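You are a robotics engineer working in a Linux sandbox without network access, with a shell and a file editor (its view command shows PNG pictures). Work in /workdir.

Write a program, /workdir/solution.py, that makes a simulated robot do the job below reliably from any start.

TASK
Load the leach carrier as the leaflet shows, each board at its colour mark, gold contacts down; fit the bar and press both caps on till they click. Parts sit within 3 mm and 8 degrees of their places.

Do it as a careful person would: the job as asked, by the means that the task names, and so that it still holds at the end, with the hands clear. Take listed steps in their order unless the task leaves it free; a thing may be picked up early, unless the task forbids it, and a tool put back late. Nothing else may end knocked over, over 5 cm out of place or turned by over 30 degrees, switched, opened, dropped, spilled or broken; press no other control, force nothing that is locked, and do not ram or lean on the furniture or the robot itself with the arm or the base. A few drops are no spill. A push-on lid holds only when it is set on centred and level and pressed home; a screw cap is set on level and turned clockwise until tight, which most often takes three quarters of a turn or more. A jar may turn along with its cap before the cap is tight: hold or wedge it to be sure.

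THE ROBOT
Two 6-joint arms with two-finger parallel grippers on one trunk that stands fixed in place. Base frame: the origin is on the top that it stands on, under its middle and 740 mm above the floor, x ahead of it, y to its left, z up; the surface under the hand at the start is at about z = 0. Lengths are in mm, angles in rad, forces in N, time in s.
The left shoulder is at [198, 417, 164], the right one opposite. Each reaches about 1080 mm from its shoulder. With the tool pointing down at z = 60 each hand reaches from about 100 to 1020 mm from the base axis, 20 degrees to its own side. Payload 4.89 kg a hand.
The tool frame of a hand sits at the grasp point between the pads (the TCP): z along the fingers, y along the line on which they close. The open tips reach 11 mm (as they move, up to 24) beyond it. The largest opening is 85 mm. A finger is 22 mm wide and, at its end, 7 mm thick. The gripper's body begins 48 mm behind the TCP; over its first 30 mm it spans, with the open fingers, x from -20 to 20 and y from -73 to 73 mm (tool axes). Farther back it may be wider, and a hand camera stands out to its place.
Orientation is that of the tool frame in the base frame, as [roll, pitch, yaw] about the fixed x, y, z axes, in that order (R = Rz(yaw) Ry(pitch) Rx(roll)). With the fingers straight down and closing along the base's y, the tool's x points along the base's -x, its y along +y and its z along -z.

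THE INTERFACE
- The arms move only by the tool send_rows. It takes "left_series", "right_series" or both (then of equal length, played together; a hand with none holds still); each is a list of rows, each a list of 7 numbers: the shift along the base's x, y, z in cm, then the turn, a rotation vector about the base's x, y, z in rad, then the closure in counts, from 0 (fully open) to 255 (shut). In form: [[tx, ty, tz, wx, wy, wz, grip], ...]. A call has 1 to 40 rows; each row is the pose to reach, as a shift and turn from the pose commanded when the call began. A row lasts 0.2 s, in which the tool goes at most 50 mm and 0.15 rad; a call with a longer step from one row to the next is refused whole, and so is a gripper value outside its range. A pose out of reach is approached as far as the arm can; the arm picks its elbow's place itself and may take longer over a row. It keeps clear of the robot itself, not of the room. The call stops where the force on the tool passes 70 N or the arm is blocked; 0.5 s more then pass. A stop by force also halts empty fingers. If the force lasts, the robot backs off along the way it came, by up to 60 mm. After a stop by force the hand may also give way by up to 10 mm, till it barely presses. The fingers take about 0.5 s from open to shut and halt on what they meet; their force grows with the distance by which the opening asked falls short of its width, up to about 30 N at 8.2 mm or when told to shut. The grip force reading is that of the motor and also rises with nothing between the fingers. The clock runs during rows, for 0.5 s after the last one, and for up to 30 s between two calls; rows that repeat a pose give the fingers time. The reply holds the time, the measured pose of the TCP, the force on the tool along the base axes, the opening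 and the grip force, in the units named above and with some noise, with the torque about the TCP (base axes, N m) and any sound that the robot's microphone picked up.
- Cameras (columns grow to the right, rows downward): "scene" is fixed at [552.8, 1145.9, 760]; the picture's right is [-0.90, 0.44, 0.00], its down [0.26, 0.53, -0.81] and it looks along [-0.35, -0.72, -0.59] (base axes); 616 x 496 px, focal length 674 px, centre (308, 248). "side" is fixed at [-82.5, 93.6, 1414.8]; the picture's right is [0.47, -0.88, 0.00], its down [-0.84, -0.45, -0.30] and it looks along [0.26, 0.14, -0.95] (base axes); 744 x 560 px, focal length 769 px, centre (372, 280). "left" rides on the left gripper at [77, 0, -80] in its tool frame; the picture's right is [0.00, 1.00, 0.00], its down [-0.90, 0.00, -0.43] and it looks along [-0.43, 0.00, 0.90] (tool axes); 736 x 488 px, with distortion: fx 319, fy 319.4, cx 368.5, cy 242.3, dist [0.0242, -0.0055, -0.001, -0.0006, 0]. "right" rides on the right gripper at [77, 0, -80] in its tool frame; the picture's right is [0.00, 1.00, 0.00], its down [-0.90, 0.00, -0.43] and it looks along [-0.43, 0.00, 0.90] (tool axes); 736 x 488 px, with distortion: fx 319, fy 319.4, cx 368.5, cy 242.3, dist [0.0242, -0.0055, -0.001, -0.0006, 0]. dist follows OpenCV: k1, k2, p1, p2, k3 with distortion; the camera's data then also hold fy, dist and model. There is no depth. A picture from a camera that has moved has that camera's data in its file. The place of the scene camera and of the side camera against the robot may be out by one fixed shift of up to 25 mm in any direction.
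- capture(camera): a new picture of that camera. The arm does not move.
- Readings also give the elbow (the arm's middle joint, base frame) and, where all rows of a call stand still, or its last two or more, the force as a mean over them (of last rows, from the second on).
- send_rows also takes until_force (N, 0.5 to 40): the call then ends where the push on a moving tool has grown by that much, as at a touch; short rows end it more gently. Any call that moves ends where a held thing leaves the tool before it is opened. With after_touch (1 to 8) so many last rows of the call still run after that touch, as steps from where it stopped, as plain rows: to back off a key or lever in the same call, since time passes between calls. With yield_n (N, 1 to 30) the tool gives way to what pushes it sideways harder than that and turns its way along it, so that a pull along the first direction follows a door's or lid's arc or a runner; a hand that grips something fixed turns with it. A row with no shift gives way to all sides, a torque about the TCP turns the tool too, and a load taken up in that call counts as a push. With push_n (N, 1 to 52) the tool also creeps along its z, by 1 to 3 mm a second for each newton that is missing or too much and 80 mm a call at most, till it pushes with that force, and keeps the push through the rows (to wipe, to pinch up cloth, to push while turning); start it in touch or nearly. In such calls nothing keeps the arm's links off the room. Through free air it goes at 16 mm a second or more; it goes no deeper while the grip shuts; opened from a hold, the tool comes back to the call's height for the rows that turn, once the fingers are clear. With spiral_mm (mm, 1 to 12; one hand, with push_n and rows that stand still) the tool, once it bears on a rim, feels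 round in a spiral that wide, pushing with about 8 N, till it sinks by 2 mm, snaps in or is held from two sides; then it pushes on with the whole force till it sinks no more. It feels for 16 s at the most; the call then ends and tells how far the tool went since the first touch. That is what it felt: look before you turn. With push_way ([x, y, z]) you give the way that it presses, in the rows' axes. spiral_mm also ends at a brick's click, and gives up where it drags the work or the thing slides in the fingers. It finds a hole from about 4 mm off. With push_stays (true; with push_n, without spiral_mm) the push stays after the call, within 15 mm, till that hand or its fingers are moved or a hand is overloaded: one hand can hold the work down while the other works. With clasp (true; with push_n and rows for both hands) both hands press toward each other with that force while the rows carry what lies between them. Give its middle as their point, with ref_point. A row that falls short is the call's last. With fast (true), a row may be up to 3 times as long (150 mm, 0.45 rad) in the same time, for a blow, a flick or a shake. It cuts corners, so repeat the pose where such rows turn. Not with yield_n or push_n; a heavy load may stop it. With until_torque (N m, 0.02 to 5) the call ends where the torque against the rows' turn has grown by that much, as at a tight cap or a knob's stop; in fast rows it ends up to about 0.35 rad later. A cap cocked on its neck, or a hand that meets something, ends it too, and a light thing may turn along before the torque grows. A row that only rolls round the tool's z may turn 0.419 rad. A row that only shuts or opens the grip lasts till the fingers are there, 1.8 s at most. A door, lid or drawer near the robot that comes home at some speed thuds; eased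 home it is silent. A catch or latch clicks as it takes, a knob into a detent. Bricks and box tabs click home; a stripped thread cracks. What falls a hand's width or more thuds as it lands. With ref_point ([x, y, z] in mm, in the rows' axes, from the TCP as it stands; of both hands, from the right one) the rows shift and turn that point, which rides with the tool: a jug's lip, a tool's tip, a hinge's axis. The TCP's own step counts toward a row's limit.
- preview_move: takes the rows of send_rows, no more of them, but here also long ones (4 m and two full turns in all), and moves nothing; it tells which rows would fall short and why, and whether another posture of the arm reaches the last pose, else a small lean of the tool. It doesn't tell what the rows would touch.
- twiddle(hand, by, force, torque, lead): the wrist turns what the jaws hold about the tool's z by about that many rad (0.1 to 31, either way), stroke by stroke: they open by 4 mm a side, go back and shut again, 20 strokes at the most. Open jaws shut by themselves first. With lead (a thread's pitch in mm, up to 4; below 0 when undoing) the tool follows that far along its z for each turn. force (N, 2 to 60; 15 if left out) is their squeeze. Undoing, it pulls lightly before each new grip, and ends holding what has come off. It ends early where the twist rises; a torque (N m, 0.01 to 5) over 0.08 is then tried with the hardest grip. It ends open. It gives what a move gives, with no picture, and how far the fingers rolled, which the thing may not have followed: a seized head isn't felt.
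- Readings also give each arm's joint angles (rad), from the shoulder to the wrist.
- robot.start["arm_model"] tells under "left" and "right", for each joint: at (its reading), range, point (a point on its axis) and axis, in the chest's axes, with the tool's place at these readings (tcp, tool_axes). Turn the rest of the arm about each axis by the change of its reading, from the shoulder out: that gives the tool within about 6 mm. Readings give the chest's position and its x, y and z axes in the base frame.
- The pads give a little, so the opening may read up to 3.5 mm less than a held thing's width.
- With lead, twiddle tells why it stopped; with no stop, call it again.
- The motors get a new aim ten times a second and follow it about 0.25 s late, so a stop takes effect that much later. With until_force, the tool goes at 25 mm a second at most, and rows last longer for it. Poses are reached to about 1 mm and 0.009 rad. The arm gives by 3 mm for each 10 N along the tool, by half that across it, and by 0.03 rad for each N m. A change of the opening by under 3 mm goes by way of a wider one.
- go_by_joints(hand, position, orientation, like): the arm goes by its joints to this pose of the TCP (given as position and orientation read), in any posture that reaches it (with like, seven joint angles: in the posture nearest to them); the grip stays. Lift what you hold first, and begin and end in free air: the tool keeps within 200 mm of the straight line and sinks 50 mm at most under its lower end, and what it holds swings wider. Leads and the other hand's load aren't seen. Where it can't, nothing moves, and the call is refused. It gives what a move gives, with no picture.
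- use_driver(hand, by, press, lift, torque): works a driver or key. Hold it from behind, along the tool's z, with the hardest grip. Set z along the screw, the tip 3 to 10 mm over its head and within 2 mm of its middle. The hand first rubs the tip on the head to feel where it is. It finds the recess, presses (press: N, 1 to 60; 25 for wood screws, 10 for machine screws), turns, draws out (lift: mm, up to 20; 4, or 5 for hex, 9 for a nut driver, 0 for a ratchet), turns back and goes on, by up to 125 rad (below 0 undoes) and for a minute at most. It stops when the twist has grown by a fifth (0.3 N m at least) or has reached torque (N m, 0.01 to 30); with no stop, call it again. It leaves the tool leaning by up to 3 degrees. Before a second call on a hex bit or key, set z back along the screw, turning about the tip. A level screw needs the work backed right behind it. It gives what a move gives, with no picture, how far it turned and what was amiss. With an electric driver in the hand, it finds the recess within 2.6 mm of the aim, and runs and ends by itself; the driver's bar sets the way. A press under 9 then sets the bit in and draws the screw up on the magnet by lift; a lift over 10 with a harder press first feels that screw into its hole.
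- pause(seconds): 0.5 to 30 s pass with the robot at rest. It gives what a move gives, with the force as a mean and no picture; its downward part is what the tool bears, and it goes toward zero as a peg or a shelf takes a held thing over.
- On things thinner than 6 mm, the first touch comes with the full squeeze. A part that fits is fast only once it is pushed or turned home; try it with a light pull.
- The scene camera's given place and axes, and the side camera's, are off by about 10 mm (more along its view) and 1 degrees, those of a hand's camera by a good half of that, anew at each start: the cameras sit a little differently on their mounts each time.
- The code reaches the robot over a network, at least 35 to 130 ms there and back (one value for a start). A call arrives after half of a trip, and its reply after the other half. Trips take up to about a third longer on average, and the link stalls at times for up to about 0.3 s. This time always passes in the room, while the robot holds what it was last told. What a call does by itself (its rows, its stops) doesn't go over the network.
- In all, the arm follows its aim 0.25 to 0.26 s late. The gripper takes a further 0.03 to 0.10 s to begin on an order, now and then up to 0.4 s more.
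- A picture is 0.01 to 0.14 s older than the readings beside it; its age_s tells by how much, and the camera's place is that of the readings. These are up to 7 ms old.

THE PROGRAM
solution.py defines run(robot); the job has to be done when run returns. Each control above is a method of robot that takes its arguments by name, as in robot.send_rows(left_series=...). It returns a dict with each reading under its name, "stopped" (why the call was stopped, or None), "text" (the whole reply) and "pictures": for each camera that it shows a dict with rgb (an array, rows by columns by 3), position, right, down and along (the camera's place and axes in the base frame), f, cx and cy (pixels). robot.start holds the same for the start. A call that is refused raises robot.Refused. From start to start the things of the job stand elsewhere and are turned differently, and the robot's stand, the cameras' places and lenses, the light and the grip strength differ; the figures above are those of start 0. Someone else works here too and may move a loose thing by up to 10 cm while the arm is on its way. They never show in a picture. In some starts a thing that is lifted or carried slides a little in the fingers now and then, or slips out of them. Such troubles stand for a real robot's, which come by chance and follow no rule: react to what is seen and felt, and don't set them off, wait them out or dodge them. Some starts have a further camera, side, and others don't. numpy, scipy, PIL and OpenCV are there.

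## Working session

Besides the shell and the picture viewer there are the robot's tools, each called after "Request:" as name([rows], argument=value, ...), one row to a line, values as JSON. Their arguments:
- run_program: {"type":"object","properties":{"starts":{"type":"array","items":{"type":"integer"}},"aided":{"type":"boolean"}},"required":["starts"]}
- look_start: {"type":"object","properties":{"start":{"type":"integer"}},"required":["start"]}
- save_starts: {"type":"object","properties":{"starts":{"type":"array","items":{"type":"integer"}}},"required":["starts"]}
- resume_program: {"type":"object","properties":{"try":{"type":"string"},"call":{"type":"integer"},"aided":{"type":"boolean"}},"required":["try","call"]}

Start 0 reads:
clock: 0.0
left_position: [206.7, 924.9, 317.0]
left_orientation: [-3.141, 0.0, -3.141]
left_force: [0.4, 0.8, 0.7]
left_ft_torque: [0.0, -0.01, 0.0]
left_finger_gap: 85.2
left_finger_force: 0.0
left_joint angles: [-1.546, 0.042, 0.0, 1.606, 1.646, 1.571, -1.546]
left_elbow: [66.5, 435.6, 591.0]
right_position: [473.5, 30.7, 250.1]
right_orientation: [3.141, 0.0, 3.141]
right_force: [0.1, 0.2, 0.4]
right_ft_torque: [0.0, 0.01, 0.0]
right_finger_gap: 85.2
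right_finger_force: 0.1
right_joint angles: [0.607, 0.271, 0.0, 1.51, 1.78, 1.571, 0.607]
right_elbow: [148.1, -348.7, 575.9]
chest position: [-0.0, -0.1, 163.8]
chest axes: [[1.0, 0.0, 0.0], [0.0, 1.0, 0.0], [0.0, 0.0, 1.0]]
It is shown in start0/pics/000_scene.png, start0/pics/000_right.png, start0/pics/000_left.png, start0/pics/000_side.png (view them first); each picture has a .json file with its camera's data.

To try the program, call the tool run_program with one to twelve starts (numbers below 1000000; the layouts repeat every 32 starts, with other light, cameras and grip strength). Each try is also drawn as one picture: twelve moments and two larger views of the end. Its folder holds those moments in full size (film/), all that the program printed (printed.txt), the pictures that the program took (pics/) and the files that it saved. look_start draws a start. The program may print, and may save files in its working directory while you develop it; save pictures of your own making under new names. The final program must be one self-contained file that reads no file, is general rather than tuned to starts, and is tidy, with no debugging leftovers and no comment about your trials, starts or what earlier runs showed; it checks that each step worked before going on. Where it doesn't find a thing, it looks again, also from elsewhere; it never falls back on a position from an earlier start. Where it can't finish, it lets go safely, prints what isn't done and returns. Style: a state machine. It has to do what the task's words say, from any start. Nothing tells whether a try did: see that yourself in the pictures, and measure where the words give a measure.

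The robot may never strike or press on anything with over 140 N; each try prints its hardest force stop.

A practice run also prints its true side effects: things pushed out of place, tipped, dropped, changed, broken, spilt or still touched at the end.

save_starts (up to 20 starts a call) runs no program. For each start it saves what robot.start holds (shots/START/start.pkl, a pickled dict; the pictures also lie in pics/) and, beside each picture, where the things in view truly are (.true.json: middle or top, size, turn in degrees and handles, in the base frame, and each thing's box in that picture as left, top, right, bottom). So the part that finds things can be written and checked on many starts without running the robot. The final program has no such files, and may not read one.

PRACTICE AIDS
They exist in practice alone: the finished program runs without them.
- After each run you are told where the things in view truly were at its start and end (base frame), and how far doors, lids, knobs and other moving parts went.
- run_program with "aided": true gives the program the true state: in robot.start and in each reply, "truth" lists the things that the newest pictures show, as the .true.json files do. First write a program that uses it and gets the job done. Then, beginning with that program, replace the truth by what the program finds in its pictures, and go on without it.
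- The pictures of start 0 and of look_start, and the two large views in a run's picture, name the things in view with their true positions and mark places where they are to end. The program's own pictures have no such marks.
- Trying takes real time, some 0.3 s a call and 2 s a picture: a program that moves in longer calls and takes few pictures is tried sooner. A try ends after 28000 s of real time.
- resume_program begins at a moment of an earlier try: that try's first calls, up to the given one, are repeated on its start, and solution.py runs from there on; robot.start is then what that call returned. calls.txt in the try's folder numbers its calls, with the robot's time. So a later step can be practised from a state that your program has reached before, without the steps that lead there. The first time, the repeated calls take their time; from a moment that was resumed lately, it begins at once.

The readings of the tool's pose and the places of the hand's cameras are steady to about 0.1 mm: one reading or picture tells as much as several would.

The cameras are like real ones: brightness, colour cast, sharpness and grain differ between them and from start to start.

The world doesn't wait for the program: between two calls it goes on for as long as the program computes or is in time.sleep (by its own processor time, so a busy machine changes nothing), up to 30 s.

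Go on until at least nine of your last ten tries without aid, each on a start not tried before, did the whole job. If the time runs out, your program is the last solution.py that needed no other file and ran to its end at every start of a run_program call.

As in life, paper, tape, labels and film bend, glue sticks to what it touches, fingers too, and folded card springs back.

```bash
cd /workdir; ls -laR . | head -50; for f in start0/pics/*.json; do echo $f; cat $f; echo; done; nproc; free -g; python3 -c "import cv2, numpy, scipy; print(cv2.__version__, numpy.__version__, scipy.__version__)"
```

```text
.:
total 16
drwxr-xr-x  4 agent agent 4096 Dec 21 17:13 .
drwxr-xr-x 22 root  root  4096 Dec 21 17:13 ..
drwxr-xr-x  2 agent agent 4096 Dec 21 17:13 pics
drwxr-xr-x  3 agent agent 4096 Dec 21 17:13 start0

./pics:
total 8
drwxr-xr-x 2 agent agent 4096 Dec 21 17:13 .
drwxr-xr-x 4 agent agent 4096 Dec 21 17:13 ..

./start0:
total 12
drwxr-xr-x 3 agent agent 4096 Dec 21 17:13 .
drwxr-xr-x 4 agent agent 4096 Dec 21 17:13 ..
drwxr-xr-x 2 agent agent 4096 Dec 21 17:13 pics

./start0/pics:
total 1852
drwxr-xr-x 2 agent agent   4096 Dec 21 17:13 .
drwxr-xr-x 3 agent agent   4096 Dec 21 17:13 ..
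-rw-r--r-- 1 agent agent    270 Jan  1  1970 000_left.json
-rw-r--r-- 1 agent agent 403007 Jan  1  1970 000_left.png
-rw-r--r-- 1 agent agent    270 Jan  1  1970 000_right.json
-rw-r--r-- 1 agent agent 429476 Jan  1  1970 000_right.png
-rw-r--r-- 1 agent agent    195 Jan  1  1970 000_scene.json
-rw-r--r-- 1 agent agent 473412 Jan  1  1970 000_scene.png
-rw-r--r-- 1 agent agent    194 Jan  1  1970 000_side.json
-rw-r--r-- 1 agent agent 559624 Jan  1  1970 000_side.png
start0/pics/000_left.json
{"position": [130.2, 925.1, 397.7], "right": [0.0008, 1.0, 0.0007], "down": [0.9025, -0.001, 0.4307], "along": [0.4307, 0.0003, -0.9025], "f": 319.0, "cx": 368.5, "cy": 242.3, "fy": 319.4, "dist": [0.0242, -0.0055, -0.001, -0.0006, 0], "model": "radial", "age_s": 0.053}
start0/pics/000_right.json
{"position": [396.5, 30.5, 330.0], "right": [0.0011, 1.0, 0.0009], "down": [0.9023, -0.0013, 0.4309], "along": [0.4309, 0.0004, -0.9023], "f": 319.0, "cx": 368.5, "cy": 242.3, "fy": 319.4, "dist": [0.0242, -0.0055, -0.001, -0.0006, 0], "model": "radial", "age_s": 0.048}
start0/pics/000_scene.json
{"position": [552.8, 1145.9, 760.0], "right": [-0.8983, 0.4393, 0.0], "down": [0.2602, 0.5321, -0.8057], "along": [-0.354, -0.7238, -0.5923], "f": 673.7, "cx": 308.0, "cy": 248.0, "age_s": 0.032}
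start0/pics/000_side.json
{"position": [-82.5, 93.6, 1414.8], "right": [0.4684, -0.8835, 0.0], "down": [-0.8435, -0.4472, -0.2976], "along": [0.263, 0.1394, -0.9547], "f": 769.3, "cx": 372.0, "cy": 280.0, "age_s": 0.036}
2
               total        used        free      shared  buff/cache   available
Mem:               3           0           3           0           0           3
Swap:              0           0           0
4.12.0 2.3.5 1.16.1
```

View /workdir/start0/pics/000_scene.png

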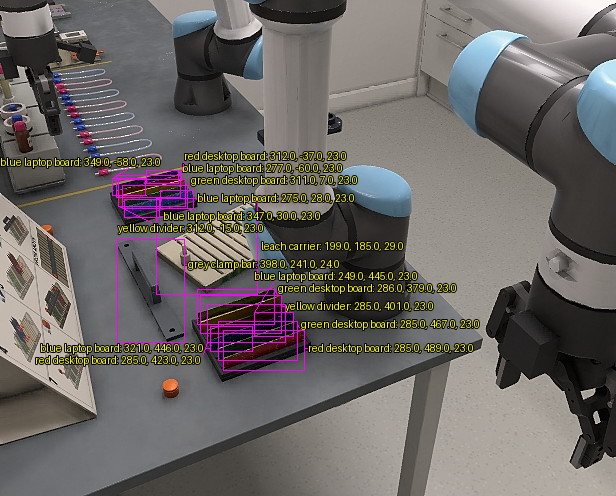

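View /workdir/start0/pics/000_right.png

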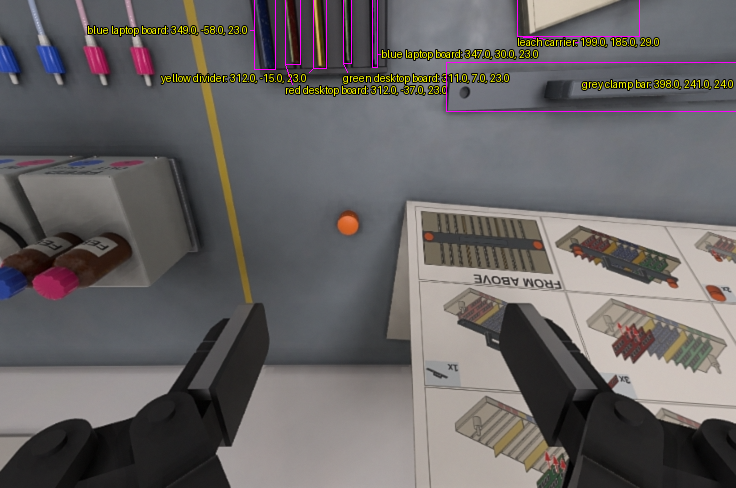

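View /workdir/start0/pics/000_left.png

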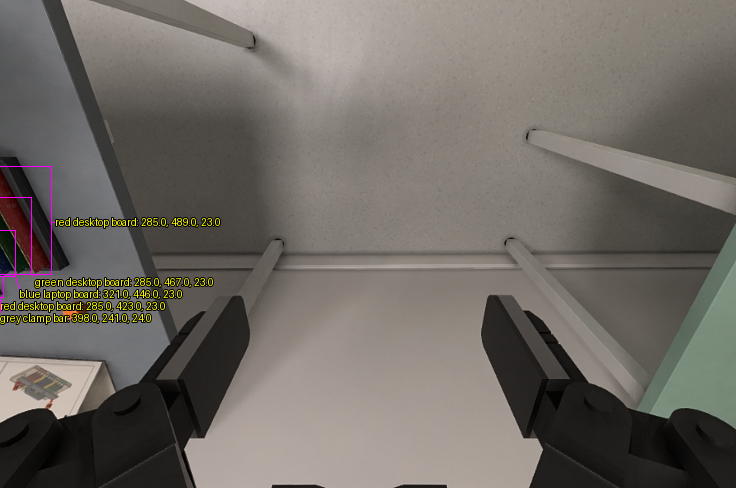

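View /workdir/start0/pics/000_side.png

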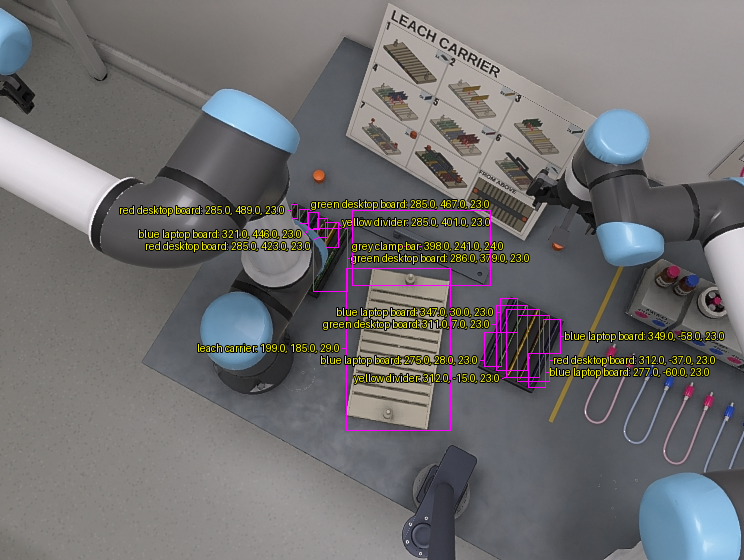

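Request:
save_starts(starts=[0,1,2,3,4,5,6,7,8,9,10,11,12,13,14,15])

```text
shots/0: start.pkl, pics/000_scene.true.json, pics/000_right.true.json, pics/000_left.true.json, pics/000_side.true.json
shots/1: start.pkl, pics/000_scene.true.json, pics/000_right.true.json, pics/000_left.true.json, pics/000_side.true.json
shots/2: start.pkl, pics/000_scene.true.json, pics/000_right.true.json, pics/000_left.true.json, pics/000_side.true.json
shots/3: start.pkl, pics/000_scene.true.json, pics/000_right.true.json, pics/000_left.true.json, pics/000_side.true.json
shots/4: start.pkl, pics/000_scene.true.json, pics/000_right.true.json, pics/000_left.true.json, pics/000_side.true.json
shots/5: start.pkl, pics/000_scene.true.json, pics/000_right.true.json, pics/000_left.true.json, pics/000_side.true.json
shots/6: start.pkl, pics/000_scene.true.json, pics/000_right.true.json, pics/000_left.true.json, pics/000_side.true.json
shots/7: start.pkl, pics/000_scene.true.json, pics/000_right.true.json, pics/000_left.true.json, pics/000_side.true.json
shots/8: start.pkl, pics/000_scene.true.json, pics/000_right.true.json, pics/000_left.true.json, pics/000_side.true.json
shots/9: start.pkl, pics/000_scene.true.json, pics/000_right.true.json, pics/000_left.true.json, pics/000_side.true.json
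shots/10: start.pkl, pics/000_scene.true.json, pics/000_right.true.json, pics/000_left.true.json, pics/000_side.true.json
shots/11: start.pkl, pics/000_scene.true.json, pics/000_right.true.json, pics/000_left.true.json, pics/000_side.true.json
shots/12: start.pkl, pics/000_scene.true.json, pics/000_right.true.json, pics/000_left.true.json, pics/000_side.true.json
shots/13: start.pkl, pics/000_scene.true.json, pics/000_right.true.json, pics/000_left.true.json, pics/000_side.true.json
shots/14: start.pkl, pics/000_scene.true.json, pics/000_right.true.json, pics/000_left.true.json, pics/000_side.true.json
shots/15: start.pkl, pics/000_scene.true.json, pics/000_right.true.json, pics/000_left.true.json, pics/000_side.true.json
```

Request:
save_starts(starts=[16,17,18,19,20,21,22,23,24,25,26,27,28,29,30,31])

```text
shots/16: start.pkl, pics/000_scene.true.json, pics/000_right.true.json, pics/000_left.true.json, pics/000_side.true.json
shots/17: start.pkl, pics/000_scene.true.json, pics/000_right.true.json, pics/000_left.true.json, pics/000_side.true.json
shots/18: start.pkl, pics/000_scene.true.json, pics/000_right.true.json, pics/000_left.true.json, pics/000_side.true.json
shots/19: start.pkl, pics/000_scene.true.json, pics/000_right.true.json, pics/000_left.true.json, pics/000_side.true.json
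shots/20: start.pkl, pics/000_scene.true.json, pics/000_right.true.json, pics/000_left.true.json, pics/000_side.true.json
shots/21: start.pkl, pics/000_scene.true.json, pics/000_right.true.json, pics/000_left.true.json, pics/000_side.true.json
shots/22: start.pkl, pics/000_scene.true.json, pics/000_right.true.json, pics/000_left.true.json, pics/000_side.true.json
shots/23: start.pkl, pics/000_scene.true.json, pics/000_right.true.json, pics/000_left.true.json, pics/000_side.true.json
shots/24: start.pkl, pics/000_scene.true.json, pics/000_right.true.json, pics/000_left.true.json, pics/000_side.true.json
shots/25: start.pkl, pics/000_scene.true.json, pics/000_right.true.json, pics/000_left.true.json, pics/000_side.true.json
shots/26: start.pkl, pics/000_scene.true.json, pics/000_right.true.json, pics/000_left.true.json, pics/000_side.true.json
shots/27: start.pkl, pics/000_scene.true.json, pics/000_right.true.json, pics/000_left.true.json, pics/000_side.true.json
shots/28: start.pkl, pics/000_scene.true.json, pics/000_right.true.json, pics/000_left.true.json, pics/000_side.true.json
shots/29: start.pkl, pics/000_scene.true.json, pics/000_right.true.json, pics/000_left.true.json, pics/000_side.true.json
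shots/30: start.pkl, pics/000_scene.true.json, pics/000_right.true.json, pics/000_left.true.json, pics/000_side.true.json
shots/31: start.pkl, pics/000_scene.true.json, pics/000_right.true.json, pics/000_left.true.json, pics/000_side.true.json
```

```bash
cd /workdir; ls shots/0 shots/0/pics; cat shots/0/pics/000_side.true.json; echo; python3 -c "
import pickle
s=pickle.load(open('shots/0/start.pkl','rb'))
for k,v in s.items():
    if k=='pictures':
        for c,p in v.items(): print(c,{a:(b if a!='rgb' else b.shape) for a,b in p.items()})
    else: print(k,repr(v))
"
```

```text
shots/0:
pics
start.pkl

shots/0/pics:
000_left.json
000_left.png
000_left.true.json
000_right.json
000_right.png
000_right.true.json
000_scene.json
000_scene.png
000_scene.true.json
000_side.json
000_side.png
000_side.true.json
{"time_s": 0.0, "things": [{"name": "leach carrier", "centre": [199.0, 185.0, 29.0], "size": [285.0, 150.0, 58.0], "yaw": -162.0, "tilt": 0, "foot_top_z": [0.0, 58.0], "box": [346, 268, 450, 430]}, {"name": "green desktop board", "centre": [285.0, 467.0, 23.0], "size": [133.0, 2.0, 30.0], "yaw": 1.0, "tilt": 0, "foot_top_z": [8.0, 38.0], "box": [299, 209, 307, 223]}, {"name": "green desktop board", "centre": [286.0, 379.0, 23.0], "size": [133.0, 2.0, 30.0], "yaw": 1.0, "tilt": 0, "foot_top_z": [8.0, 38.0], "box": [313, 228, 347, 291]}, {"name": "green desktop board", "centre": [311.0, 7.0, 23.0], "size": [133.0, 2.0, 30.0], "yaw": 1.0, "tilt": 0, "foot_top_z": [8.0, 38.0], "box": [496, 305, 527, 370]}, {"name": "yellow divider", "centre": [285.0, 401.0, 23.0], "size": [140.0, 2.0, 30.0], "yaw": 1.0, "tilt": 0, "foot_top_z": [8.0, 38.0], "box": [325, 222, 338, 247]}, {"name": "blue laptop board", "centre": [249.0, 445.0, 23.0], "size": [68.0, 2.0, 30.0], "yaw": 1.0, "tilt":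 0, "foot_top_z": [8.0, 38.0]}, {"name": "blue laptop board", "centre": [321.0, 446.0, 23.0], "size": [68.0, 2.0, 30.0], "yaw": 1.0, "tilt": 0, "foot_top_z": [8.0, 38.0], "box": [308, 212, 318, 229]}, {"name": "blue laptop board", "centre": [275.0, 28.0, 23.0], "size": [68.0, 2.0, 30.0], "yaw": 1.0, "tilt": 0, "foot_top_z": [8.0, 38.0], "box": [484, 332, 501, 366]}, {"name": "blue laptop board", "centre": [347.0, 30.0, 23.0], "size": [68.0, 2.0, 30.0], "yaw": 1.0, "tilt": 0, "foot_top_z": [8.0, 38.0], "box": [500, 298, 517, 332]}, {"name": "blue laptop board", "centre": [277.0, -60.0, 23.0], "size": [68.0, 2.0, 30.0], "yaw": 1.0, "tilt": 0, "foot_top_z": [8.0, 38.0], "box": [528, 353, 545, 387]}, {"name": "blue laptop board", "centre": [349.0, -58.0, 23.0], "size": [68.0, 2.0, 30.0], "yaw": 1.0, "tilt": 0, "foot_top_z": [8.0, 38.0], "box": [543, 319, 560, 353]}, {"name": "yellow divider", "centre": [312.0, -15.0, 23.0], "size": [140.0, 2.0, 30.0], "yaw": 1.0, "tilt": 0, "foot_top_z": [8.0, 38.0], "box": [506, 309, 539, 377]}, {"name": "red desktop board", "centre": [285.0, 489.0, 23.0], "size": [133.0, 2.0, 30.0], "yaw": 1.0, "tilt": 0, "foot_top_z": [8.0, 38.0], "box": [291, 204, 297, 218]}, {"name": "red desktop board", "centre": [285.0, 423.0, 23.0], "size": [133.0, 2.0, 30.0], "yaw": 1.0, "tilt": 0, "foot_top_z": [8.0, 38.0], "box": [317, 218, 327, 237]}, {"name": "red desktop board", "centre": [312.0, -37.0, 23.0], "size": [133.0, 2.0, 30.0], "yaw": 1.0, "tilt": 0, "foot_top_z": [8.0, 38.0], "box": [517, 315, 549, 381]}, {"name": "grey clamp bar", "centre": [398.0, 241.0, 24.0], "size": [285.0, 30.0, 48.0], "yaw": -88.0, "tilt": 0, "foot_top_z": [0.0, 48.0], "box": [352, 210, 490, 285]}]}
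stopped None
text 'clock: 0.0\nleft_position: [206.7, 924.9, 317.0]\nleft_orientation: [-3.141, 0.0, -3.141]\nleft_force: [0.4, 0.8, 0.7]\nleft_ft_torque: [0.0, -0.01, 0.0]\nleft_finger_gap: 85.2\nleft_finger_force: 0.0\nleft_joint angles: [-1.546, 0.042, 0.0, 1.606, 1.646, 1.571, -1.546]\nleft_elbow: [66.5, 435.6, 591.0]\nright_position: [473.5, 30.7, 250.1]\nright_orientation: [3.141, 0.0, 3.141]\nright_force: [0.1, 0.2, 0.4]\nright_ft_torque: [0.0, 0.01, 0.0]\nright_finger_gap: 85.2\nright_finger_force: 0.1\nright_joint angles: [0.607, 0.271, 0.0, 1.51, 1.78, 1.571, 0.607]\nright_elbow: [148.1, -348.7, 575.9]\nchest position: [-0.0, -0.1, 163.8]\nchest axes: [[1.0, 0.0, 0.0], [0.0, 1.0, 0.0], [0.0, 0.0, 1.0]]'
clock 0.0
left_position [206.7, 924.9, 317.0]
left_orientation [-3.141, 0.0, -3.141]
left_force [0.4, 0.8, 0.7]
left_ft_torque [0.0, -0.01, 0.0]
left_finger_gap 85.2
left_finger_force 0.0
left_joint angles [-1.546, 0.042, 0.0, 1.606, 1.646, 1.571, -1.546]
left_elbow [66.5, 435.6, 591.0]
right_position [473.5, 30.7, 250.1]
right_orientation [3.141, 0.0, 3.141]
right_force [0.1, 0.2, 0.4]
right_ft_torque [0.0, 0.01, 0.0]
right_finger_gap 85.2
right_finger_force 0.1
right_joint angles [0.607, 0.271, 0.0, 1.51, 1.78, 1.571, 0.607]
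right_elbow [148.1, -348.7, 575.9]
chest position [-0.0, -0.1, 163.8]
chest axes [[1.0, 0.0, 0.0], [0.0, 1.0, 0.0], [0.0, 0.0, 1.0]]
scene {'position': array([ 552.8, 1145.9,  760. ]), 'right': array([-0.8983,  0.4393,  0.    ]), 'down': array([ 0.2602,  0.5321, -0.8057]), 'along': array([-0.354 , -0.7238, -0.5923]), 'f': 673.7, 'cx': 308.0, 'cy': 248.0, 'age_s': 0.032, 'rgb': (496, 616, 3)}
right {'position': array([396.5,  30.5, 330. ]), 'right': array([1.1e-03, 1.0e+00, 9.0e-04]), 'down': array([ 0.9023, -0.0013,  0.4309]), 'along': array([ 4.309e-01,  4.000e-04, -9.023e-01]), 'f': 319.0, 'cx': 368.5, 'cy': 242.3, 'fy': 319.4, 'dist': array([ 0.0242, -0.0055, -0.001 , -0.0006,  0.    ]), 'model': 'radial', 'age_s': 0.048, 'rgb': (488, 736, 3)}
left {'position': array([130.2, 925.1, 397.7]), 'right': array([8.e-04, 1.e+00, 7.e-04]), 'down': array([ 0.9025, -0.001 ,  0.4307]), 'along': array([ 4.307e-01,  3.000e-04, -9.025e-01]), 'f': 319.0, 'cx': 368.5, 'cy': 242.3, 'fy': 319.4, 'dist': array([ 0.0242, -0.0055, -0.001 , -0.0006,  0.    ]), 'model': 'radial', 'age_s': 0.053, 'rgb': (488, 736, 3)}
side {'position': array([ -82.5,   93.6, 1414.8]), 'right': array([ 0.4684, -0.8835,  0.    ]), 'down': array([-0.8435, -0.4472, -0.2976]), 'along': array([ 0.263 ,  0.1394, -0.9547]), 'f': 769.3, 'cx': 372.0, 'cy': 280.0, 'age_s': 0.036, 'rgb': (560, 744, 3)}
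arm_model {'left': {'at': [-1.54584, 0.04154, 0.0, 1.605, 1.64654, 1.5708, -1.54584], 'range': [[-2.96706, 2.96706], [-1.65806, 1.95477], [0.0, 0.0], [0.03491, 2.86234], [-1.15192, 4.76475], [-2.96706, 2.96706], [-3.05433, 3.05433]], 'point': [[60.0, 420.0, 0.0], [198.0, 416.5, 0.0], [198.0, 416.5, 0.0], [67.4, 437.5, 424.7], [77.2, 828.2, 395.0], [204.2, 825.1, 395.0], [206.7, 925.0, 295.0]], 'axis': [[0.0, 0.0, -1.0], [-0.9997, 0.025, 0.0], [0.0, 0.0, 0.0], [-0.9997, 0.025, 0.0], [0.9997, -0.025, 0.0], [0.025, 0.9997, 0.0001], [-0.0001, -0.0001, 1.0]], 'slides': [False, False, False, False, False, False, False], 'tcp': [206.7, 925.0, 153.0], 'tool_axes': [[-1.0, 0.0, -0.0001], [0.0, 1.0, 0.0001], [0.0001, 0.0001, -1.0]]}, 'right': {'at': [0.60755, 0.27018, 0.0, 1.50971, 1.78006, 1.5708, 0.60755], 'range': [[-2.96706, 2.96706], [-1.65806, 1.95477], [0.0, 0.0], [0.03491, 2.86234], [-1.15192, 4.76475], [-2.96706, 2.96706], [-3.05433, 3.05433]], 'point': [[60.0, -420.0, 0.0], [-18.8, -306.7, 0.0], [-18.8, -306.7, 0.0], [149.1, -349.5, 409.6], [464.0, -130.6, 328.2], [391.5, -26.3, 328.2], [473.6, 30.8, 228.3]], 'axis': [[0.0, 0.0, 1.0], [-0.5708, 0.8211, 0.0], [0.0, 0.0, 0.0], [-0.5708, 0.8211, 0.0], [0.5708, -0.8211, 0.0], [-0.8211, -0.5708, -0.0002], [0.0001, 0.0002, -1.0]], 'slides': [False, False, False, False, False, False, False], 'tcp': [473.6, 30.8, 86.2], 'tool_axes': [[-1.0, 0.0, -0.0001], [0.0, 1.0, 0.0002], [0.0001, 0.0002, -1.0]]}}
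```

```bash
cd /workdir; cat > survey.py <<'E'
import pickle, json, glob, numpy as np
from PIL import Image
for i in range(32):
    s=pickle.load(open(f'shots/{i}/start.pkl','rb'))
    th={}
    for f in glob.glob(f'shots/{i}/pics/*.true.json'):
        for t in json.load(open(f))['things']:
            th[(t['name'],tuple(t['centre']))]=t
    print('==',i,list(s['pictures']),'L',s['left_position'],s['left_orientation'],'R',s['right_position'],s['right_orientation'], 'chest', s['chest position'], s['arm_model']['left']['point'][0], s['arm_model']['right']['point'][0])
    import collections
    print('   ',dict(collections.Counter(k[0] for k in th)))
    for k,t in sorted(th.items()):
        if 'board' not in k[0]: print('     ',k, t['size'], t['yaw'])
E
python3 survey.py
```

```text
== 0 ['scene', 'right', 'left', 'side'] L [206.7, 924.9, 317.0] [-3.141, 0.0, -3.141] R [473.5, 30.7, 250.1] [3.141, 0.0, 3.141] chest [-0.0, -0.1, 163.8] [60.0, 420.0, 0.0] [60.0, -420.0, 0.0]
    {'leach carrier': 1, 'green desktop board': 3, 'yellow divider': 2, 'blue laptop board': 6, 'red desktop board': 3, 'grey clamp bar': 1}
      ('grey clamp bar', (398.0, 241.0, 24.0)) [285.0, 30.0, 48.0] -88.0
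      ('leach carrier', (199.0, 185.0, 29.0)) [285.0, 150.0, 58.0] -162.0
      ('yellow divider', (285.0, 401.0, 23.0)) [140.0, 2.0, 30.0] 1.0
      ('yellow divider', (312.0, -15.0, 23.0)) [140.0, 2.0, 30.0] 1.0
== 1 ['scene', 'right', 'left', 'side'] L [376.6, 505.9, 243.9] [-3.141, 0.0, 3.141] R [384.3, 58.2, 342.5] [3.142, 0.0, 3.142] chest [0.0, -0.2, 164.0] [60.0, 420.0, 0.0] [60.0, -420.0, 0.0]
    {'leach carrier': 1, 'green desktop board': 3, 'yellow divider': 2, 'blue laptop board': 6, 'red desktop board': 3, 'grey clamp bar': 1}
      ('grey clamp bar', (460.0, 123.0, 24.0)) [285.0, 30.0, 48.0] -84.0
      ('leach carrier', (328.0, 133.0, 29.0)) [285.0, 150.0, 58.0] -89.0
      ('yellow divider', (279.0, -110.0, 23.0)) [140.0, 2.0, 30.0] -11.0
      ('yellow divider', (332.0, 335.0, 23.0)) [140.0, 2.0, 30.0] 1.0
== 2 ['scene', 'right', 'left', 'side'] L [308.8, 781.8, 275.3] [3.141, 0.0, 3.141] R [469.9, 67.0, 278.4] [-3.141, 0.0, -3.14] chest [0.1, 0.2, 163.9] [60.0, 420.0, 0.0] [60.0, -420.0, 0.0]
    {'leach carrier': 1, 'green desktop board': 3, 'yellow divider': 2, 'blue laptop board': 6, 'red desktop board': 3, 'grey clamp bar': 1}
      ('grey clamp bar', (469.0, 143.0, 24.0)) [285.0, 30.0, 48.0] -77.0
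      ('leach carrier', (317.0, 129.0, 29.0)) [285.0, 150.0, 58.0] -90.0
      ('yellow divider', (318.0, 349.0, 23.0)) [140.0, 2.0, 30.0] 3.0
      ('yellow divider', (426.0, -115.0, 23.0)) [140.0, 2.0, 30.0] 14.0
== 3 ['scene', 'right', 'left', 'side'] L [481.0, 556.9, 309.5] [-3.141, 0.0, -3.141] R [382.9, 66.0, 300.4] [3.142, 0.0, 3.142] chest [0.0, -0.0, 163.9] [60.0, 420.0, 0.0] [60.0, -420.0, 0.0]
    {'leach carrier': 1, 'green desktop board': 3, 'yellow divider': 2, 'blue laptop board': 6, 'red desktop board': 3, 'grey clamp bar': 1}
      ('grey clamp bar', (496.0, 86.0, 24.0)) [285.0, 30.0, 48.0] -92.0
      ('leach carrier', (320.0, 120.0, 29.0)) [285.0, 150.0, 58.0] -80.0
      ('yellow divider', (301.0, 355.0, 23.0)) [140.0, 2.0, 30.0] 0.0
      ('yellow divider', (334.0, -108.0, 23.0)) [140.0, 2.0, 30.0] 2.0
== 4 ['scene', 'right', 'left', 'side'] L [454.6, 619.1, 298.9] [-3.142, 0.0, -3.141] R [474.7, 9.9, 251.8] [-3.141, 0.0, -3.142] chest [0.0, -0.1, 164.2] [60.0, 420.0, 0.0] [60.0, -420.0, 0.0]
    {'leach carrier': 1, 'green desktop board': 3, 'yellow divider': 2, 'blue laptop board': 6, 'red desktop board': 3, 'grey clamp bar': 1}
      ('grey clamp bar', (471.0, 136.0, 24.0)) [285.0, 30.0, 48.0] -93.0
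      ('leach carrier', (340.0, 139.0, 29.0)) [285.0, 150.0, 58.0] 88.0
      ('yellow divider', (345.0, -118.0, 23.0)) [140.0, 2.0, 30.0] 2.0
      ('yellow divider', (379.0, 359.0, 23.0)) [140.0, 2.0, 30.0] -5.0
== 5 ['scene', 'right', 'left', 'side'] L [427.5, 485.9, 296.0] [3.141, 0.0, -3.142] R [385.9, 44.0, 300.2] [-3.142, 0.0, -3.141] chest [-0.0, -0.1, 164.0] [60.0, 420.0, 0.0] [60.0, -420.0, 0.0]
    {'leach carrier': 1, 'green desktop board': 3, 'yellow divider': 2, 'blue laptop board': 6, 'red desktop board': 3, 'grey clamp bar': 1}
      ('grey clamp bar', (492.0, 59.0, 24.0)) [285.0, 30.0, 48.0] 82.0
      ('leach carrier', (193.0, 133.0, 29.0)) [285.0, 150.0, 58.0] -176.0
      ('yellow divider', (353.0, -55.0, 23.0)) [140.0, 2.0, 30.0] -5.0
      ('yellow divider', (361.0, 304.0, 23.0)) [140.0, 2.0, 30.0] -25.0
== 6 ['scene', 'right', 'left', 'side'] L [152.2, 794.5, 334.8] [-3.142, 0.0, -3.141] R [382.9, 66.6, 286.8] [3.141, 0.0, -3.141] chest [0.0, 0.1, 163.9] [60.0, 420.0, 0.0] [60.0, -420.0, 0.0]
    {'leach carrier': 1, 'green desktop board': 3, 'yellow divider': 2, 'blue laptop board': 6, 'red desktop board': 3, 'grey clamp bar': 1}
      ('grey clamp bar', (491.0, 317.0, 24.0)) [285.0, 30.0, 48.0] -92.0
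      ('leach carrier', (342.0, 127.0, 29.0)) [285.0, 150.0, 58.0] -91.0
      ('yellow divider', (268.0, 364.0, 23.0)) [140.0, 2.0, 30.0] -13.0
      ('yellow divider', (307.0, -146.0, 23.0)) [140.0, 2.0, 30.0] 11.0
== 7 ['scene', 'right', 'left', 'side'] L [285.5, 763.1, 264.7] [-3.142, 0.0, -3.141] R [474.7, 1.4, 283.8] [-3.142, 0.0, 3.141] chest [0.1, 0.2, 164.2] [60.0, 420.0, 0.0] [60.0, -420.0, 0.0]
    {'leach carrier': 1, 'green desktop board': 3, 'yellow divider': 2, 'blue laptop board': 6, 'red desktop board': 3, 'grey clamp bar': 1}
      ('grey clamp bar', (437.0, 166.0, 24.0)) [285.0, 30.0, 48.0] -86.0
      ('leach carrier', (252.0, 116.0, 29.0)) [285.0, 150.0, 58.0] -64.0
      ('yellow divider', (364.0, -146.0, 23.0)) [140.0, 2.0, 30.0] 20.0
      ('yellow divider', (368.0, 373.0, 23.0)) [140.0, 2.0, 30.0] 4.0
== 8 ['scene', 'right', 'left', 'side'] L [166.4, 806.7, 271.3] [3.141, 0.0, -3.142] R [465.1, 93.6, 268.0] [3.141, 0.0, -3.141] chest [-0.0, -0.1, 164.0] [60.0, 420.0, 0.0] [60.0, -420.0, 0.0]
    {'leach carrier': 1, 'green desktop board': 3, 'yellow divider': 2, 'blue laptop board': 6, 'red desktop board': 3, 'grey clamp bar': 1}
      ('grey clamp bar', (483.0, 68.0, 24.0)) [285.0, 30.0, 48.0] -87.0
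      ('leach carrier', (251.0, 147.0, 29.0)) [285.0, 150.0, 58.0] 153.0
      ('yellow divider', (226.0, -107.0, 23.0)) [140.0, 2.0, 30.0] -22.0
      ('yellow divider', (237.0, 359.0, 23.0)) [140.0, 2.0, 30.0] -11.0
== 9 ['scene', 'right', 'left', 'side'] L [150.8, 793.4, 274.1] [-3.142, 0.0, 3.141] R [469.1, 73.4, 253.8] [-3.141, 0.0, 3.142] chest [-0.2, -0.0, 164.0] [60.0, 420.0, 0.0] [60.0, -420.0, 0.0]
    {'leach carrier': 1, 'green desktop board': 3, 'yellow divider': 2, 'blue laptop board': 6, 'red desktop board': 3, 'grey clamp bar': 1}
      ('grey clamp bar', (493.0, 100.0, 24.0)) [285.0, 30.0, 48.0] -95.0
      ('leach carrier', (276.0, 138.0, 29.0)) [285.0, 150.0, 58.0] 22.0
      ('yellow divider', (267.0, -67.0, 23.0)) [140.0, 2.0, 30.0] 1.0
      ('yellow divider', (303.0, 379.0, 23.0)) [140.0, 2.0, 30.0] -2.0
== 10 ['scene', 'right', 'left', 'side'] L [463.9, 619.2, 291.9] [3.141, 0.0, 3.142] R [473.3, 36.4, 279.8] [3.142, 0.0, -3.14] chest [-0.1, 0.1, 163.7] [60.0, 420.0, 0.0] [60.0, -420.0, 0.0]
    {'leach carrier': 1, 'green desktop board': 3, 'yellow divider': 2, 'blue laptop board': 6, 'red desktop board': 3, 'grey clamp bar': 1}
      ('grey clamp bar', (477.0, 152.0, 24.0)) [285.0, 30.0, 48.0] -85.0
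      ('leach carrier', (267.0, 119.0, 29.0)) [285.0, 150.0, 58.0] 133.0
      ('yellow divider', (312.0, 338.0, 23.0)) [140.0, 2.0, 30.0] -2.0
      ('yellow divider', (337.0, -117.0, 23.0)) [140.0, 2.0, 30.0] -2.0
== 11 ['scene', 'right', 'left', 'side'] L [516.2, 602.8, 324.8] [3.141, 0.0, -3.142] R [469.7, 67.6, 242.8] [3.141, 0.0, -3.141] chest [0.1, 0.1, 163.8] [60.0, 420.0, 0.0] [60.0, -420.0, 0.0]
    {'leach carrier': 1, 'green desktop board': 3, 'yellow divider': 2, 'blue laptop board': 6, 'red desktop board': 3, 'grey clamp bar': 1}
      ('grey clamp bar', (460.0, 96.0, 24.0)) [285.0, 30.0, 48.0] -89.0
      ('leach carrier', (227.0, 126.0, 29.0)) [285.0, 150.0, 58.0] -166.0
      ('yellow divider', (232.0, -120.0, 23.0)) [140.0, 2.0, 30.0] -24.0
      ('yellow divider', (326.0, 308.0, 23.0)) [140.0, 2.0, 30.0] 2.0
== 12 ['scene', 'right', 'left', 'side'] L [442.1, 480.0, 315.5] [-3.142, 0.0, -3.142] R [387.4, 23.2, 346.5] [3.141, 0.0, 3.142] chest [-0.2, 0.2, 164.0] [60.0, 420.0, 0.0] [60.0, -420.0, 0.0]
    {'leach carrier': 1, 'green desktop board': 3, 'yellow divider': 2, 'blue laptop board': 6, 'red desktop board': 3, 'grey clamp bar': 1}
      ('grey clamp bar', (423.0, 170.0, 24.0)) [285.0, 30.0, 48.0] -90.0
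      ('leach carrier', (222.0, 119.0, 29.0)) [285.0, 150.0, 58.0] 2.0
      ('yellow divider', (249.0, 312.0, 23.0)) [140.0, 2.0, 30.0] -16.0
      ('yellow divider', (280.0, -70.0, 23.0)) [140.0, 2.0, 30.0] -18.0
== 13 ['scene', 'right', 'left', 'side'] L [346.4, 484.8, 347.7] [-3.141, 0.0, -3.142] R [384.4, 56.4, 306.8] [-3.142, 0.0, -3.141] chest [0.1, 0.2, 164.0] [60.0, 420.0, 0.0] [60.0, -420.0, 0.0]
    {'leach carrier': 1, 'green desktop board': 3, 'yellow divider': 2, 'blue laptop board': 6, 'red desktop board': 3, 'grey clamp bar': 1}
      ('grey clamp bar', (453.0, 105.0, 24.0)) [285.0, 30.0, 48.0] -93.0
      ('leach carrier', (227.0, 79.0, 29.0)) [285.0, 150.0, 58.0] -166.0
      ('yellow divider', (297.0, 328.0, 23.0)) [140.0, 2.0, 30.0] -26.0
      ('yellow divider', (321.0, -138.0, 23.0)) [140.0, 2.0, 30.0] 1.0
== 14 ['scene', 'right', 'left', 'side'] L [165.7, 805.9, 281.4] [-3.141, 0.0, -3.142] R [513.1, -282.1, 272.0] [3.141, 0.0, -3.142] chest [-0.1, -0.1, 163.9] [60.0, 420.0, 0.0] [60.0, -420.0, 0.0]
    {'leach carrier': 1, 'green desktop board': 3, 'yellow divider': 2, 'blue laptop board': 6, 'red desktop board': 3, 'grey clamp bar': 1}
      ('grey clamp bar', (430.0, 145.0, 24.0)) [285.0, 30.0, 48.0] -88.0
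      ('leach carrier', (222.0, 176.0, 29.0)) [285.0, 150.0, 58.0] 18.0
      ('yellow divider', (248.0, 359.0, 23.0)) [140.0, 2.0, 30.0] 13.0
      ('yellow divider', (280.0, -93.0, 23.0)) [140.0, 2.0, 30.0] 8.0
== 15 ['scene', 'right', 'left', 'side'] L [142.8, 788.1, 307.4] [3.141, 0.0, -3.141] R [384.8, 51.2, 331.0] [-3.141, 0.0, -3.141] chest [0.2, -0.0, 164.0] [60.0, 420.0, 0.0] [60.0, -420.0, 0.0]
    {'leach carrier': 1, 'green desktop board': 3, 'yellow divider': 2, 'blue laptop board': 6, 'red desktop board': 3, 'grey clamp bar': 1}
      ('grey clamp bar', (406.0, 97.0, 24.0)) [285.0, 30.0, 48.0] 77.0
      ('leach carrier', (237.0, 116.0, 29.0)) [285.0, 150.0, 58.0] -79.0
      ('yellow divider', (251.0, 357.0, 23.0)) [140.0, 2.0, 30.0] -5.0
      ('yellow divider', (395.0, -132.0, 23.0)) [140.0, 2.0, 30.0] 4.0
== 16 ['scene', 'right', 'left', 'side'] L [557.8, 582.1, 332.2] [-3.142, 0.0, -3.141] R [387.9, 24.0, 322.7] [3.141, 0.0, -3.142] chest [-0.0, 0.0, 163.9] [60.0, 420.0, 0.0] [60.0, -420.0, 0.0]
    {'leach carrier': 1, 'green desktop board': 3, 'yellow divider': 2, 'blue laptop board': 6, 'red desktop board': 3, 'grey clamp bar': 1}
      ('grey clamp bar', (426.0, 124.0, 24.0)) [285.0, 30.0, 48.0] -87.0
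      ('leach carrier', (225.0, 114.0, 29.0)) [285.0, 150.0, 58.0] -78.0
      ('yellow divider', (323.0, -152.0, 23.0)) [140.0, 2.0, 30.0] 0.0
      ('yellow divider', (352.0, 364.0, 23.0)) [140.0, 2.0, 30.0] 3.0
== 17 ['scene', 'right', 'left', 'side'] L [458.9, 599.3, 258.2] [3.141, 0.0, -3.141] R [473.1, 36.7, 309.9] [-3.142, 0.0, -3.14] chest [0.0, -0.1, 163.9] [60.0, 420.0, 0.0] [60.0, -420.0, 0.0]
    {'leach carrier': 1, 'green desktop board': 3, 'yellow divider': 2, 'blue laptop board': 6, 'red desktop board': 3, 'grey clamp bar': 1}
      ('grey clamp bar', (451.0, 145.0, 24.0)) [285.0, 30.0, 48.0] -90.0
      ('leach carrier', (326.0, 129.0, 29.0)) [285.0, 150.0, 58.0] 96.0
      ('yellow divider', (322.0, 336.0, 23.0)) [140.0, 2.0, 30.0] 3.0
      ('yellow divider', (431.0, -136.0, 23.0)) [140.0, 2.0, 30.0] -27.0
== 18 ['scene', 'right', 'left', 'side'] L [208.0, 913.9, 342.2] [-3.141, 0.0, -3.141] R [560.9, 14.8, 312.2] [-3.141, 0.002, -3.141] chest [-0.1, 0.2, 164.1] [60.0, 420.0, 0.0] [60.0, -420.0, 0.0]
    {'leach carrier': 1, 'green desktop board': 3, 'yellow divider': 2, 'blue laptop board': 6, 'red desktop board': 3, 'grey clamp bar': 1}
      ('grey clamp bar', (472.0, 246.0, 24.0)) [285.0, 30.0, 48.0] -93.0
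      ('leach carrier', (343.0, 181.0, 29.0)) [285.0, 150.0, 58.0] -93.0
      ('yellow divider', (280.0, -88.0, 23.0)) [140.0, 2.0, 30.0] -5.0
      ('yellow divider', (292.0, 419.0, 23.0)) [140.0, 2.0, 30.0] -12.0
== 19 ['scene', 'right', 'left', 'side'] L [467.0, 488.8, 306.1] [3.142, 0.0, 3.141] R [474.9, 0.2, 264.6] [-3.141, 0.0, -3.142] chest [0.1, 0.1, 164.1] [60.0, 420.0, 0.0] [60.0, -420.0, 0.0]
    {'leach carrier': 1, 'green desktop board': 3, 'yellow divider': 2, 'blue laptop board': 6, 'red desktop board': 3, 'grey clamp bar': 1}
      ('grey clamp bar', (478.0, 45.0, 24.0)) [285.0, 30.0, 48.0] -93.0
      ('leach carrier', (250.0, 133.0, 29.0)) [285.0, 150.0, 58.0] -152.0
      ('yellow divider', (329.0, -153.0, 23.0)) [140.0, 2.0, 30.0] -24.0
      ('yellow divider', (353.0, 347.0, 23.0)) [140.0, 2.0, 30.0] 12.0
== 20 ['scene', 'right', 'left', 'side'] L [297.7, 771.8, 330.7] [-3.141, 0.0, -3.141] R [384.3, 57.5, 343.8] [-3.141, 0.0, 3.141] chest [0.1, -0.2, 164.0] [60.0, 420.0, 0.0] [60.0, -420.0, 0.0]
    {'leach carrier': 1, 'green desktop board': 3, 'yellow divider': 2, 'blue laptop board': 6, 'red desktop board': 3, 'grey clamp bar': 1}
      ('grey clamp bar', (438.0, 198.0, 24.0)) [285.0, 30.0, 48.0] -91.0
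      ('leach carrier', (174.0, 121.0, 29.0)) [285.0, 150.0, 58.0] -92.0
      ('yellow divider', (321.0, 358.0, 23.0)) [140.0, 2.0, 30.0] 8.0
      ('yellow divider', (420.0, -130.0, 23.0)) [140.0, 2.0, 30.0] 16.0
== 21 ['scene', 'right', 'left', 'side'] L [463.9, 581.6, 279.1] [-3.141, 0.0, 3.142] R [471.1, 56.6, 250.0] [-3.141, 0.0, -3.141] chest [0.0, 0.0, 164.0] [60.0, 420.0, 0.0] [60.0, -420.0, 0.0]
    {'leach carrier': 1, 'green desktop board': 3, 'yellow divider': 2, 'blue laptop board': 6, 'red desktop board': 3, 'grey clamp bar': 1}
      ('grey clamp bar', (449.0, 169.0, 24.0)) [285.0, 30.0, 48.0] 76.0
      ('leach carrier', (291.0, 137.0, 29.0)) [285.0, 150.0, 58.0] -88.0
      ('yellow divider', (283.0, -149.0, 23.0)) [140.0, 2.0, 30.0] 20.0
      ('yellow divider', (351.0, 372.0, 23.0)) [140.0, 2.0, 30.0] 0.0
== 22 ['scene', 'right', 'left', 'side'] L [476.9, 577.7, 300.6] [-3.141, 0.0, -3.141] R [467.1, 85.4, 322.9] [3.141, 0.0, -3.141] chest [0.0, -0.1, 164.0] [60.0, 420.0, 0.0] [60.0, -420.0, 0.0]
    {'leach carrier': 1, 'green desktop board': 3, 'yellow divider': 2, 'blue laptop board': 6, 'red desktop board': 3, 'grey clamp bar': 1}
      ('grey clamp bar', (459.0, 112.0, 24.0)) [285.0, 30.0, 48.0] -92.0
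      ('leach carrier', (267.0, 64.0, 29.0)) [285.0, 150.0, 58.0] -2.0
      ('yellow divider', (362.0, -127.0, 23.0)) [140.0, 2.0, 30.0] -11.0
      ('yellow divider', (370.0, 331.0, 23.0)) [140.0, 2.0, 30.0] 10.0
== 23 ['scene', 'right', 'left', 'side'] L [468.7, 580.2, 327.3] [3.141, 0.0, -3.142] R [466.9, 86.3, 346.3] [3.141, 0.0, -3.141] chest [-0.0, 0.0, 164.0] [60.0, 420.0, 0.0] [60.0, -420.0, 0.0]
    {'leach carrier': 1, 'green desktop board': 3, 'yellow divider': 2, 'blue laptop board': 6, 'red desktop board': 3, 'grey clamp bar': 1}
      ('grey clamp bar', (416.0, 121.0, 24.0)) [285.0, 30.0, 48.0] 83.0
      ('leach carrier', (228.0, 108.0, 29.0)) [285.0, 150.0, 58.0] -81.0
      ('yellow divider', (332.0, 338.0, 23.0)) [140.0, 2.0, 30.0] -3.0
      ('yellow divider', (369.0, -155.0, 23.0)) [140.0, 2.0, 30.0] -25.0
== 24 ['scene', 'right', 'left', 'side'] L [290.0, 766.1, 283.9] [-3.141, 0.0, 3.142] R [385.4, 47.8, 346.2] [-3.141, 0.0, 3.141] chest [0.0, -0.0, 163.9] [60.0, 420.0, 0.0] [60.0, -420.0, 0.0]
    {'leach carrier': 1, 'green desktop board': 3, 'yellow divider': 2, 'blue laptop board': 6, 'red desktop board': 3, 'grey clamp bar': 1}
      ('grey clamp bar', (489.0, 194.0, 24.0)) [285.0, 30.0, 48.0] -82.0
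      ('leach carrier', (270.0, 196.0, 29.0)) [285.0, 150.0, 58.0] 168.0
      ('yellow divider', (350.0, 17.0, 23.0)) [140.0, 2.0, 30.0] -1.0
      ('yellow divider', (366.0, 429.0, 23.0)) [140.0, 2.0, 30.0] 4.0
== 25 ['scene', 'right', 'left', 'side'] L [156.3, 797.8, 262.7] [3.141, 0.0, 3.141] R [474.3, 21.7, 310.6] [3.142, 0.0, -3.141] chest [0.2, -0.2, 164.2] [60.0, 420.0, 0.0] [60.0, -420.0, 0.0]
    {'leach carrier': 1, 'green desktop board': 3, 'yellow divider': 2, 'blue laptop board': 6, 'red desktop board': 3, 'grey clamp bar': 1}
      ('grey clamp bar', (457.0, 129.0, 24.0)) [285.0, 30.0, 48.0] -91.0
      ('leach carrier', (272.0, 97.0, 29.0)) [285.0, 150.0, 58.0] 173.0
      ('yellow divider', (227.0, 347.0, 23.0)) [140.0, 2.0, 30.0] -21.0
      ('yellow divider', (315.0, -134.0, 23.0)) [140.0, 2.0, 30.0] -6.0
== 26 ['scene', 'right', 'left', 'side'] L [294.7, 769.4, 313.7] [-3.142, 0.0, -3.142] R [471.2, 54.5, 244.4] [-3.141, 0.0, -3.14] chest [-0.2, 0.0, 163.9] [60.0, 420.0, 0.0] [60.0, -420.0, 0.0]
    {'leach carrier': 1, 'green desktop board': 3, 'yellow divider': 2, 'blue laptop board': 6, 'red desktop board': 3, 'grey clamp bar': 1}
      ('grey clamp bar', (456.0, 202.0, 24.0)) [285.0, 30.0, 48.0] -93.0
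      ('leach carrier', (232.0, 187.0, 29.0)) [285.0, 150.0, 58.0] 146.0
      ('yellow divider', (248.0, -64.0, 23.0)) [140.0, 2.0, 30.0] 4.0
      ('yellow divider', (352.0, 406.0, 23.0)) [140.0, 2.0, 30.0] 4.0
== 27 ['scene', 'right', 'left', 'side'] L [310.9, 783.6, 349.4] [3.141, 0.0, 3.141] R [467.5, 82.1, 256.4] [-3.142, 0.0, -3.14] chest [-0.1, 0.2, 164.0] [60.0, 420.0, 0.0] [60.0, -420.0, 0.0]
    {'leach carrier': 1, 'green desktop board': 3, 'yellow divider': 2, 'blue laptop board': 6, 'red desktop board': 3, 'grey clamp bar': 1}
      ('grey clamp bar', (463.0, 120.0, 24.0)) [285.0, 30.0, 48.0] -90.0
      ('leach carrier', (236.0, 138.0, 29.0)) [285.0, 150.0, 58.0] -157.0
      ('yellow divider', (289.0, -160.0, 23.0)) [140.0, 2.0, 30.0] 30.0
      ('yellow divider', (371.0, 347.0, 23.0)) [140.0, 2.0, 30.0] -24.0
== 28 ['scene', 'right', 'left', 'side'] L [430.8, 608.1, 242.8] [3.141, 0.0, 3.141] R [471.7, 51.7, 252.8] [3.141, 0.0, -3.14] chest [-0.1, 0.0, 164.1] [60.0, 420.0, 0.0] [60.0, -420.0, 0.0]
    {'leach carrier': 1, 'green desktop board': 3, 'yellow divider': 2, 'blue laptop board': 6, 'red desktop board': 3, 'grey clamp bar': 1}
      ('grey clamp bar', (463.0, 94.0, 24.0)) [285.0, 30.0, 48.0] -98.0
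      ('leach carrier', (245.0, 103.0, 29.0)) [285.0, 150.0, 58.0] 24.0
      ('yellow divider', (309.0, -121.0, 23.0)) [140.0, 2.0, 30.0] -10.0
      ('yellow divider', (335.0, 324.0, 23.0)) [140.0, 2.0, 30.0] -10.0
== 29 ['scene', 'right', 'left', 'side'] L [310.7, 782.9, 340.1] [3.142, 0.0, -3.141] R [386.4, 41.0, 314.5] [3.141, 0.0, 3.142] chest [-0.0, -0.1, 164.0] [60.0, 420.0, 0.0] [60.0, -420.0, 0.0]
    {'leach carrier': 1, 'green desktop board': 3, 'yellow divider': 2, 'blue laptop board': 6, 'red desktop board': 3, 'grey clamp bar': 1}
      ('grey clamp bar', (405.0, 146.0, 24.0)) [285.0, 30.0, 48.0] -90.0
      ('leach carrier', (272.0, 169.0, 29.0)) [285.0, 150.0, 58.0] -93.0
      ('yellow divider', (267.0, -63.0, 23.0)) [140.0, 2.0, 30.0] -6.0
      ('yellow divider', (366.0, 395.0, 23.0)) [140.0, 2.0, 30.0] -6.0
== 30 ['scene', 'right', 'left', 'side'] L [500.8, 601.7, 320.0] [3.142, 0.0, -3.142] R [467.9, 80.0, 252.8] [3.142, 0.0, -3.14] chest [-0.1, -0.1, 164.0] [60.0, 420.0, 0.0] [60.0, -420.0, 0.0]
    {'leach carrier': 1, 'green desktop board': 3, 'yellow divider': 2, 'blue laptop board': 6, 'red desktop board': 3, 'grey clamp bar': 1}
      ('grey clamp bar', (442.0, 117.0, 24.0)) [285.0, 30.0, 48.0] -85.0
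      ('leach carrier', (218.0, 181.0, 29.0)) [285.0, 150.0, 58.0] 24.0
      ('yellow divider', (318.0, -70.0, 23.0)) [140.0, 2.0, 30.0] -7.0
      ('yellow divider', (327.0, 367.0, 23.0)) [140.0, 2.0, 30.0] 8.0
== 31 ['scene', 'right', 'left', 'side'] L [308.5, 780.8, 307.4] [-3.141, 0.0, 3.142] R [466.5, 87.6, 343.0] [-3.142, 0.0, -3.141] chest [0.1, 0.1, 164.0] [60.0, 420.0, 0.0] [60.0, -420.0, 0.0]
    {'leach carrier': 1, 'green desktop board': 3, 'yellow divider': 2, 'blue laptop board': 6, 'red desktop board': 3, 'grey clamp bar': 1}
      ('grey clamp bar', (465.0, 164.0, 24.0)) [285.0, 30.0, 48.0] 82.0
      ('leach carrier', (335.0, 121.0, 29.0)) [285.0, 150.0, 58.0] -90.0
      ('yellow divider', (243.0, 320.0, 23.0)) [140.0, 2.0, 30.0] -6.0
      ('yellow divider', (314.0, -139.0, 23.0)) [140.0, 2.0, 30.0] -20.0
```

```bash
cd /workdir; mkdir -p v; cat > mont.py <<'E'
import pickle, numpy as np, cv2
for cam in ['side','scene']:
  for b in range(2):
    ims=[]
    for i in range(b*6,b*6+6):
        s=pickle.load(open(f'shots/{i}/start.pkl','rb'))
        im=cv2.resize(s['pictures'][cam]['rgb'][:,:,::-1],(660,500))
        cv2.putText(im,str(i),(5,25),0,1,(0,255,0),2)
        ims.append(im)
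    cv2.imwrite(f'v/m_{cam}{b}.png',np.vstack([np.hstack(ims[:3]),np.hstack(ims[3:])]))
E
python3 mont.py
```

```text
(no output)
```

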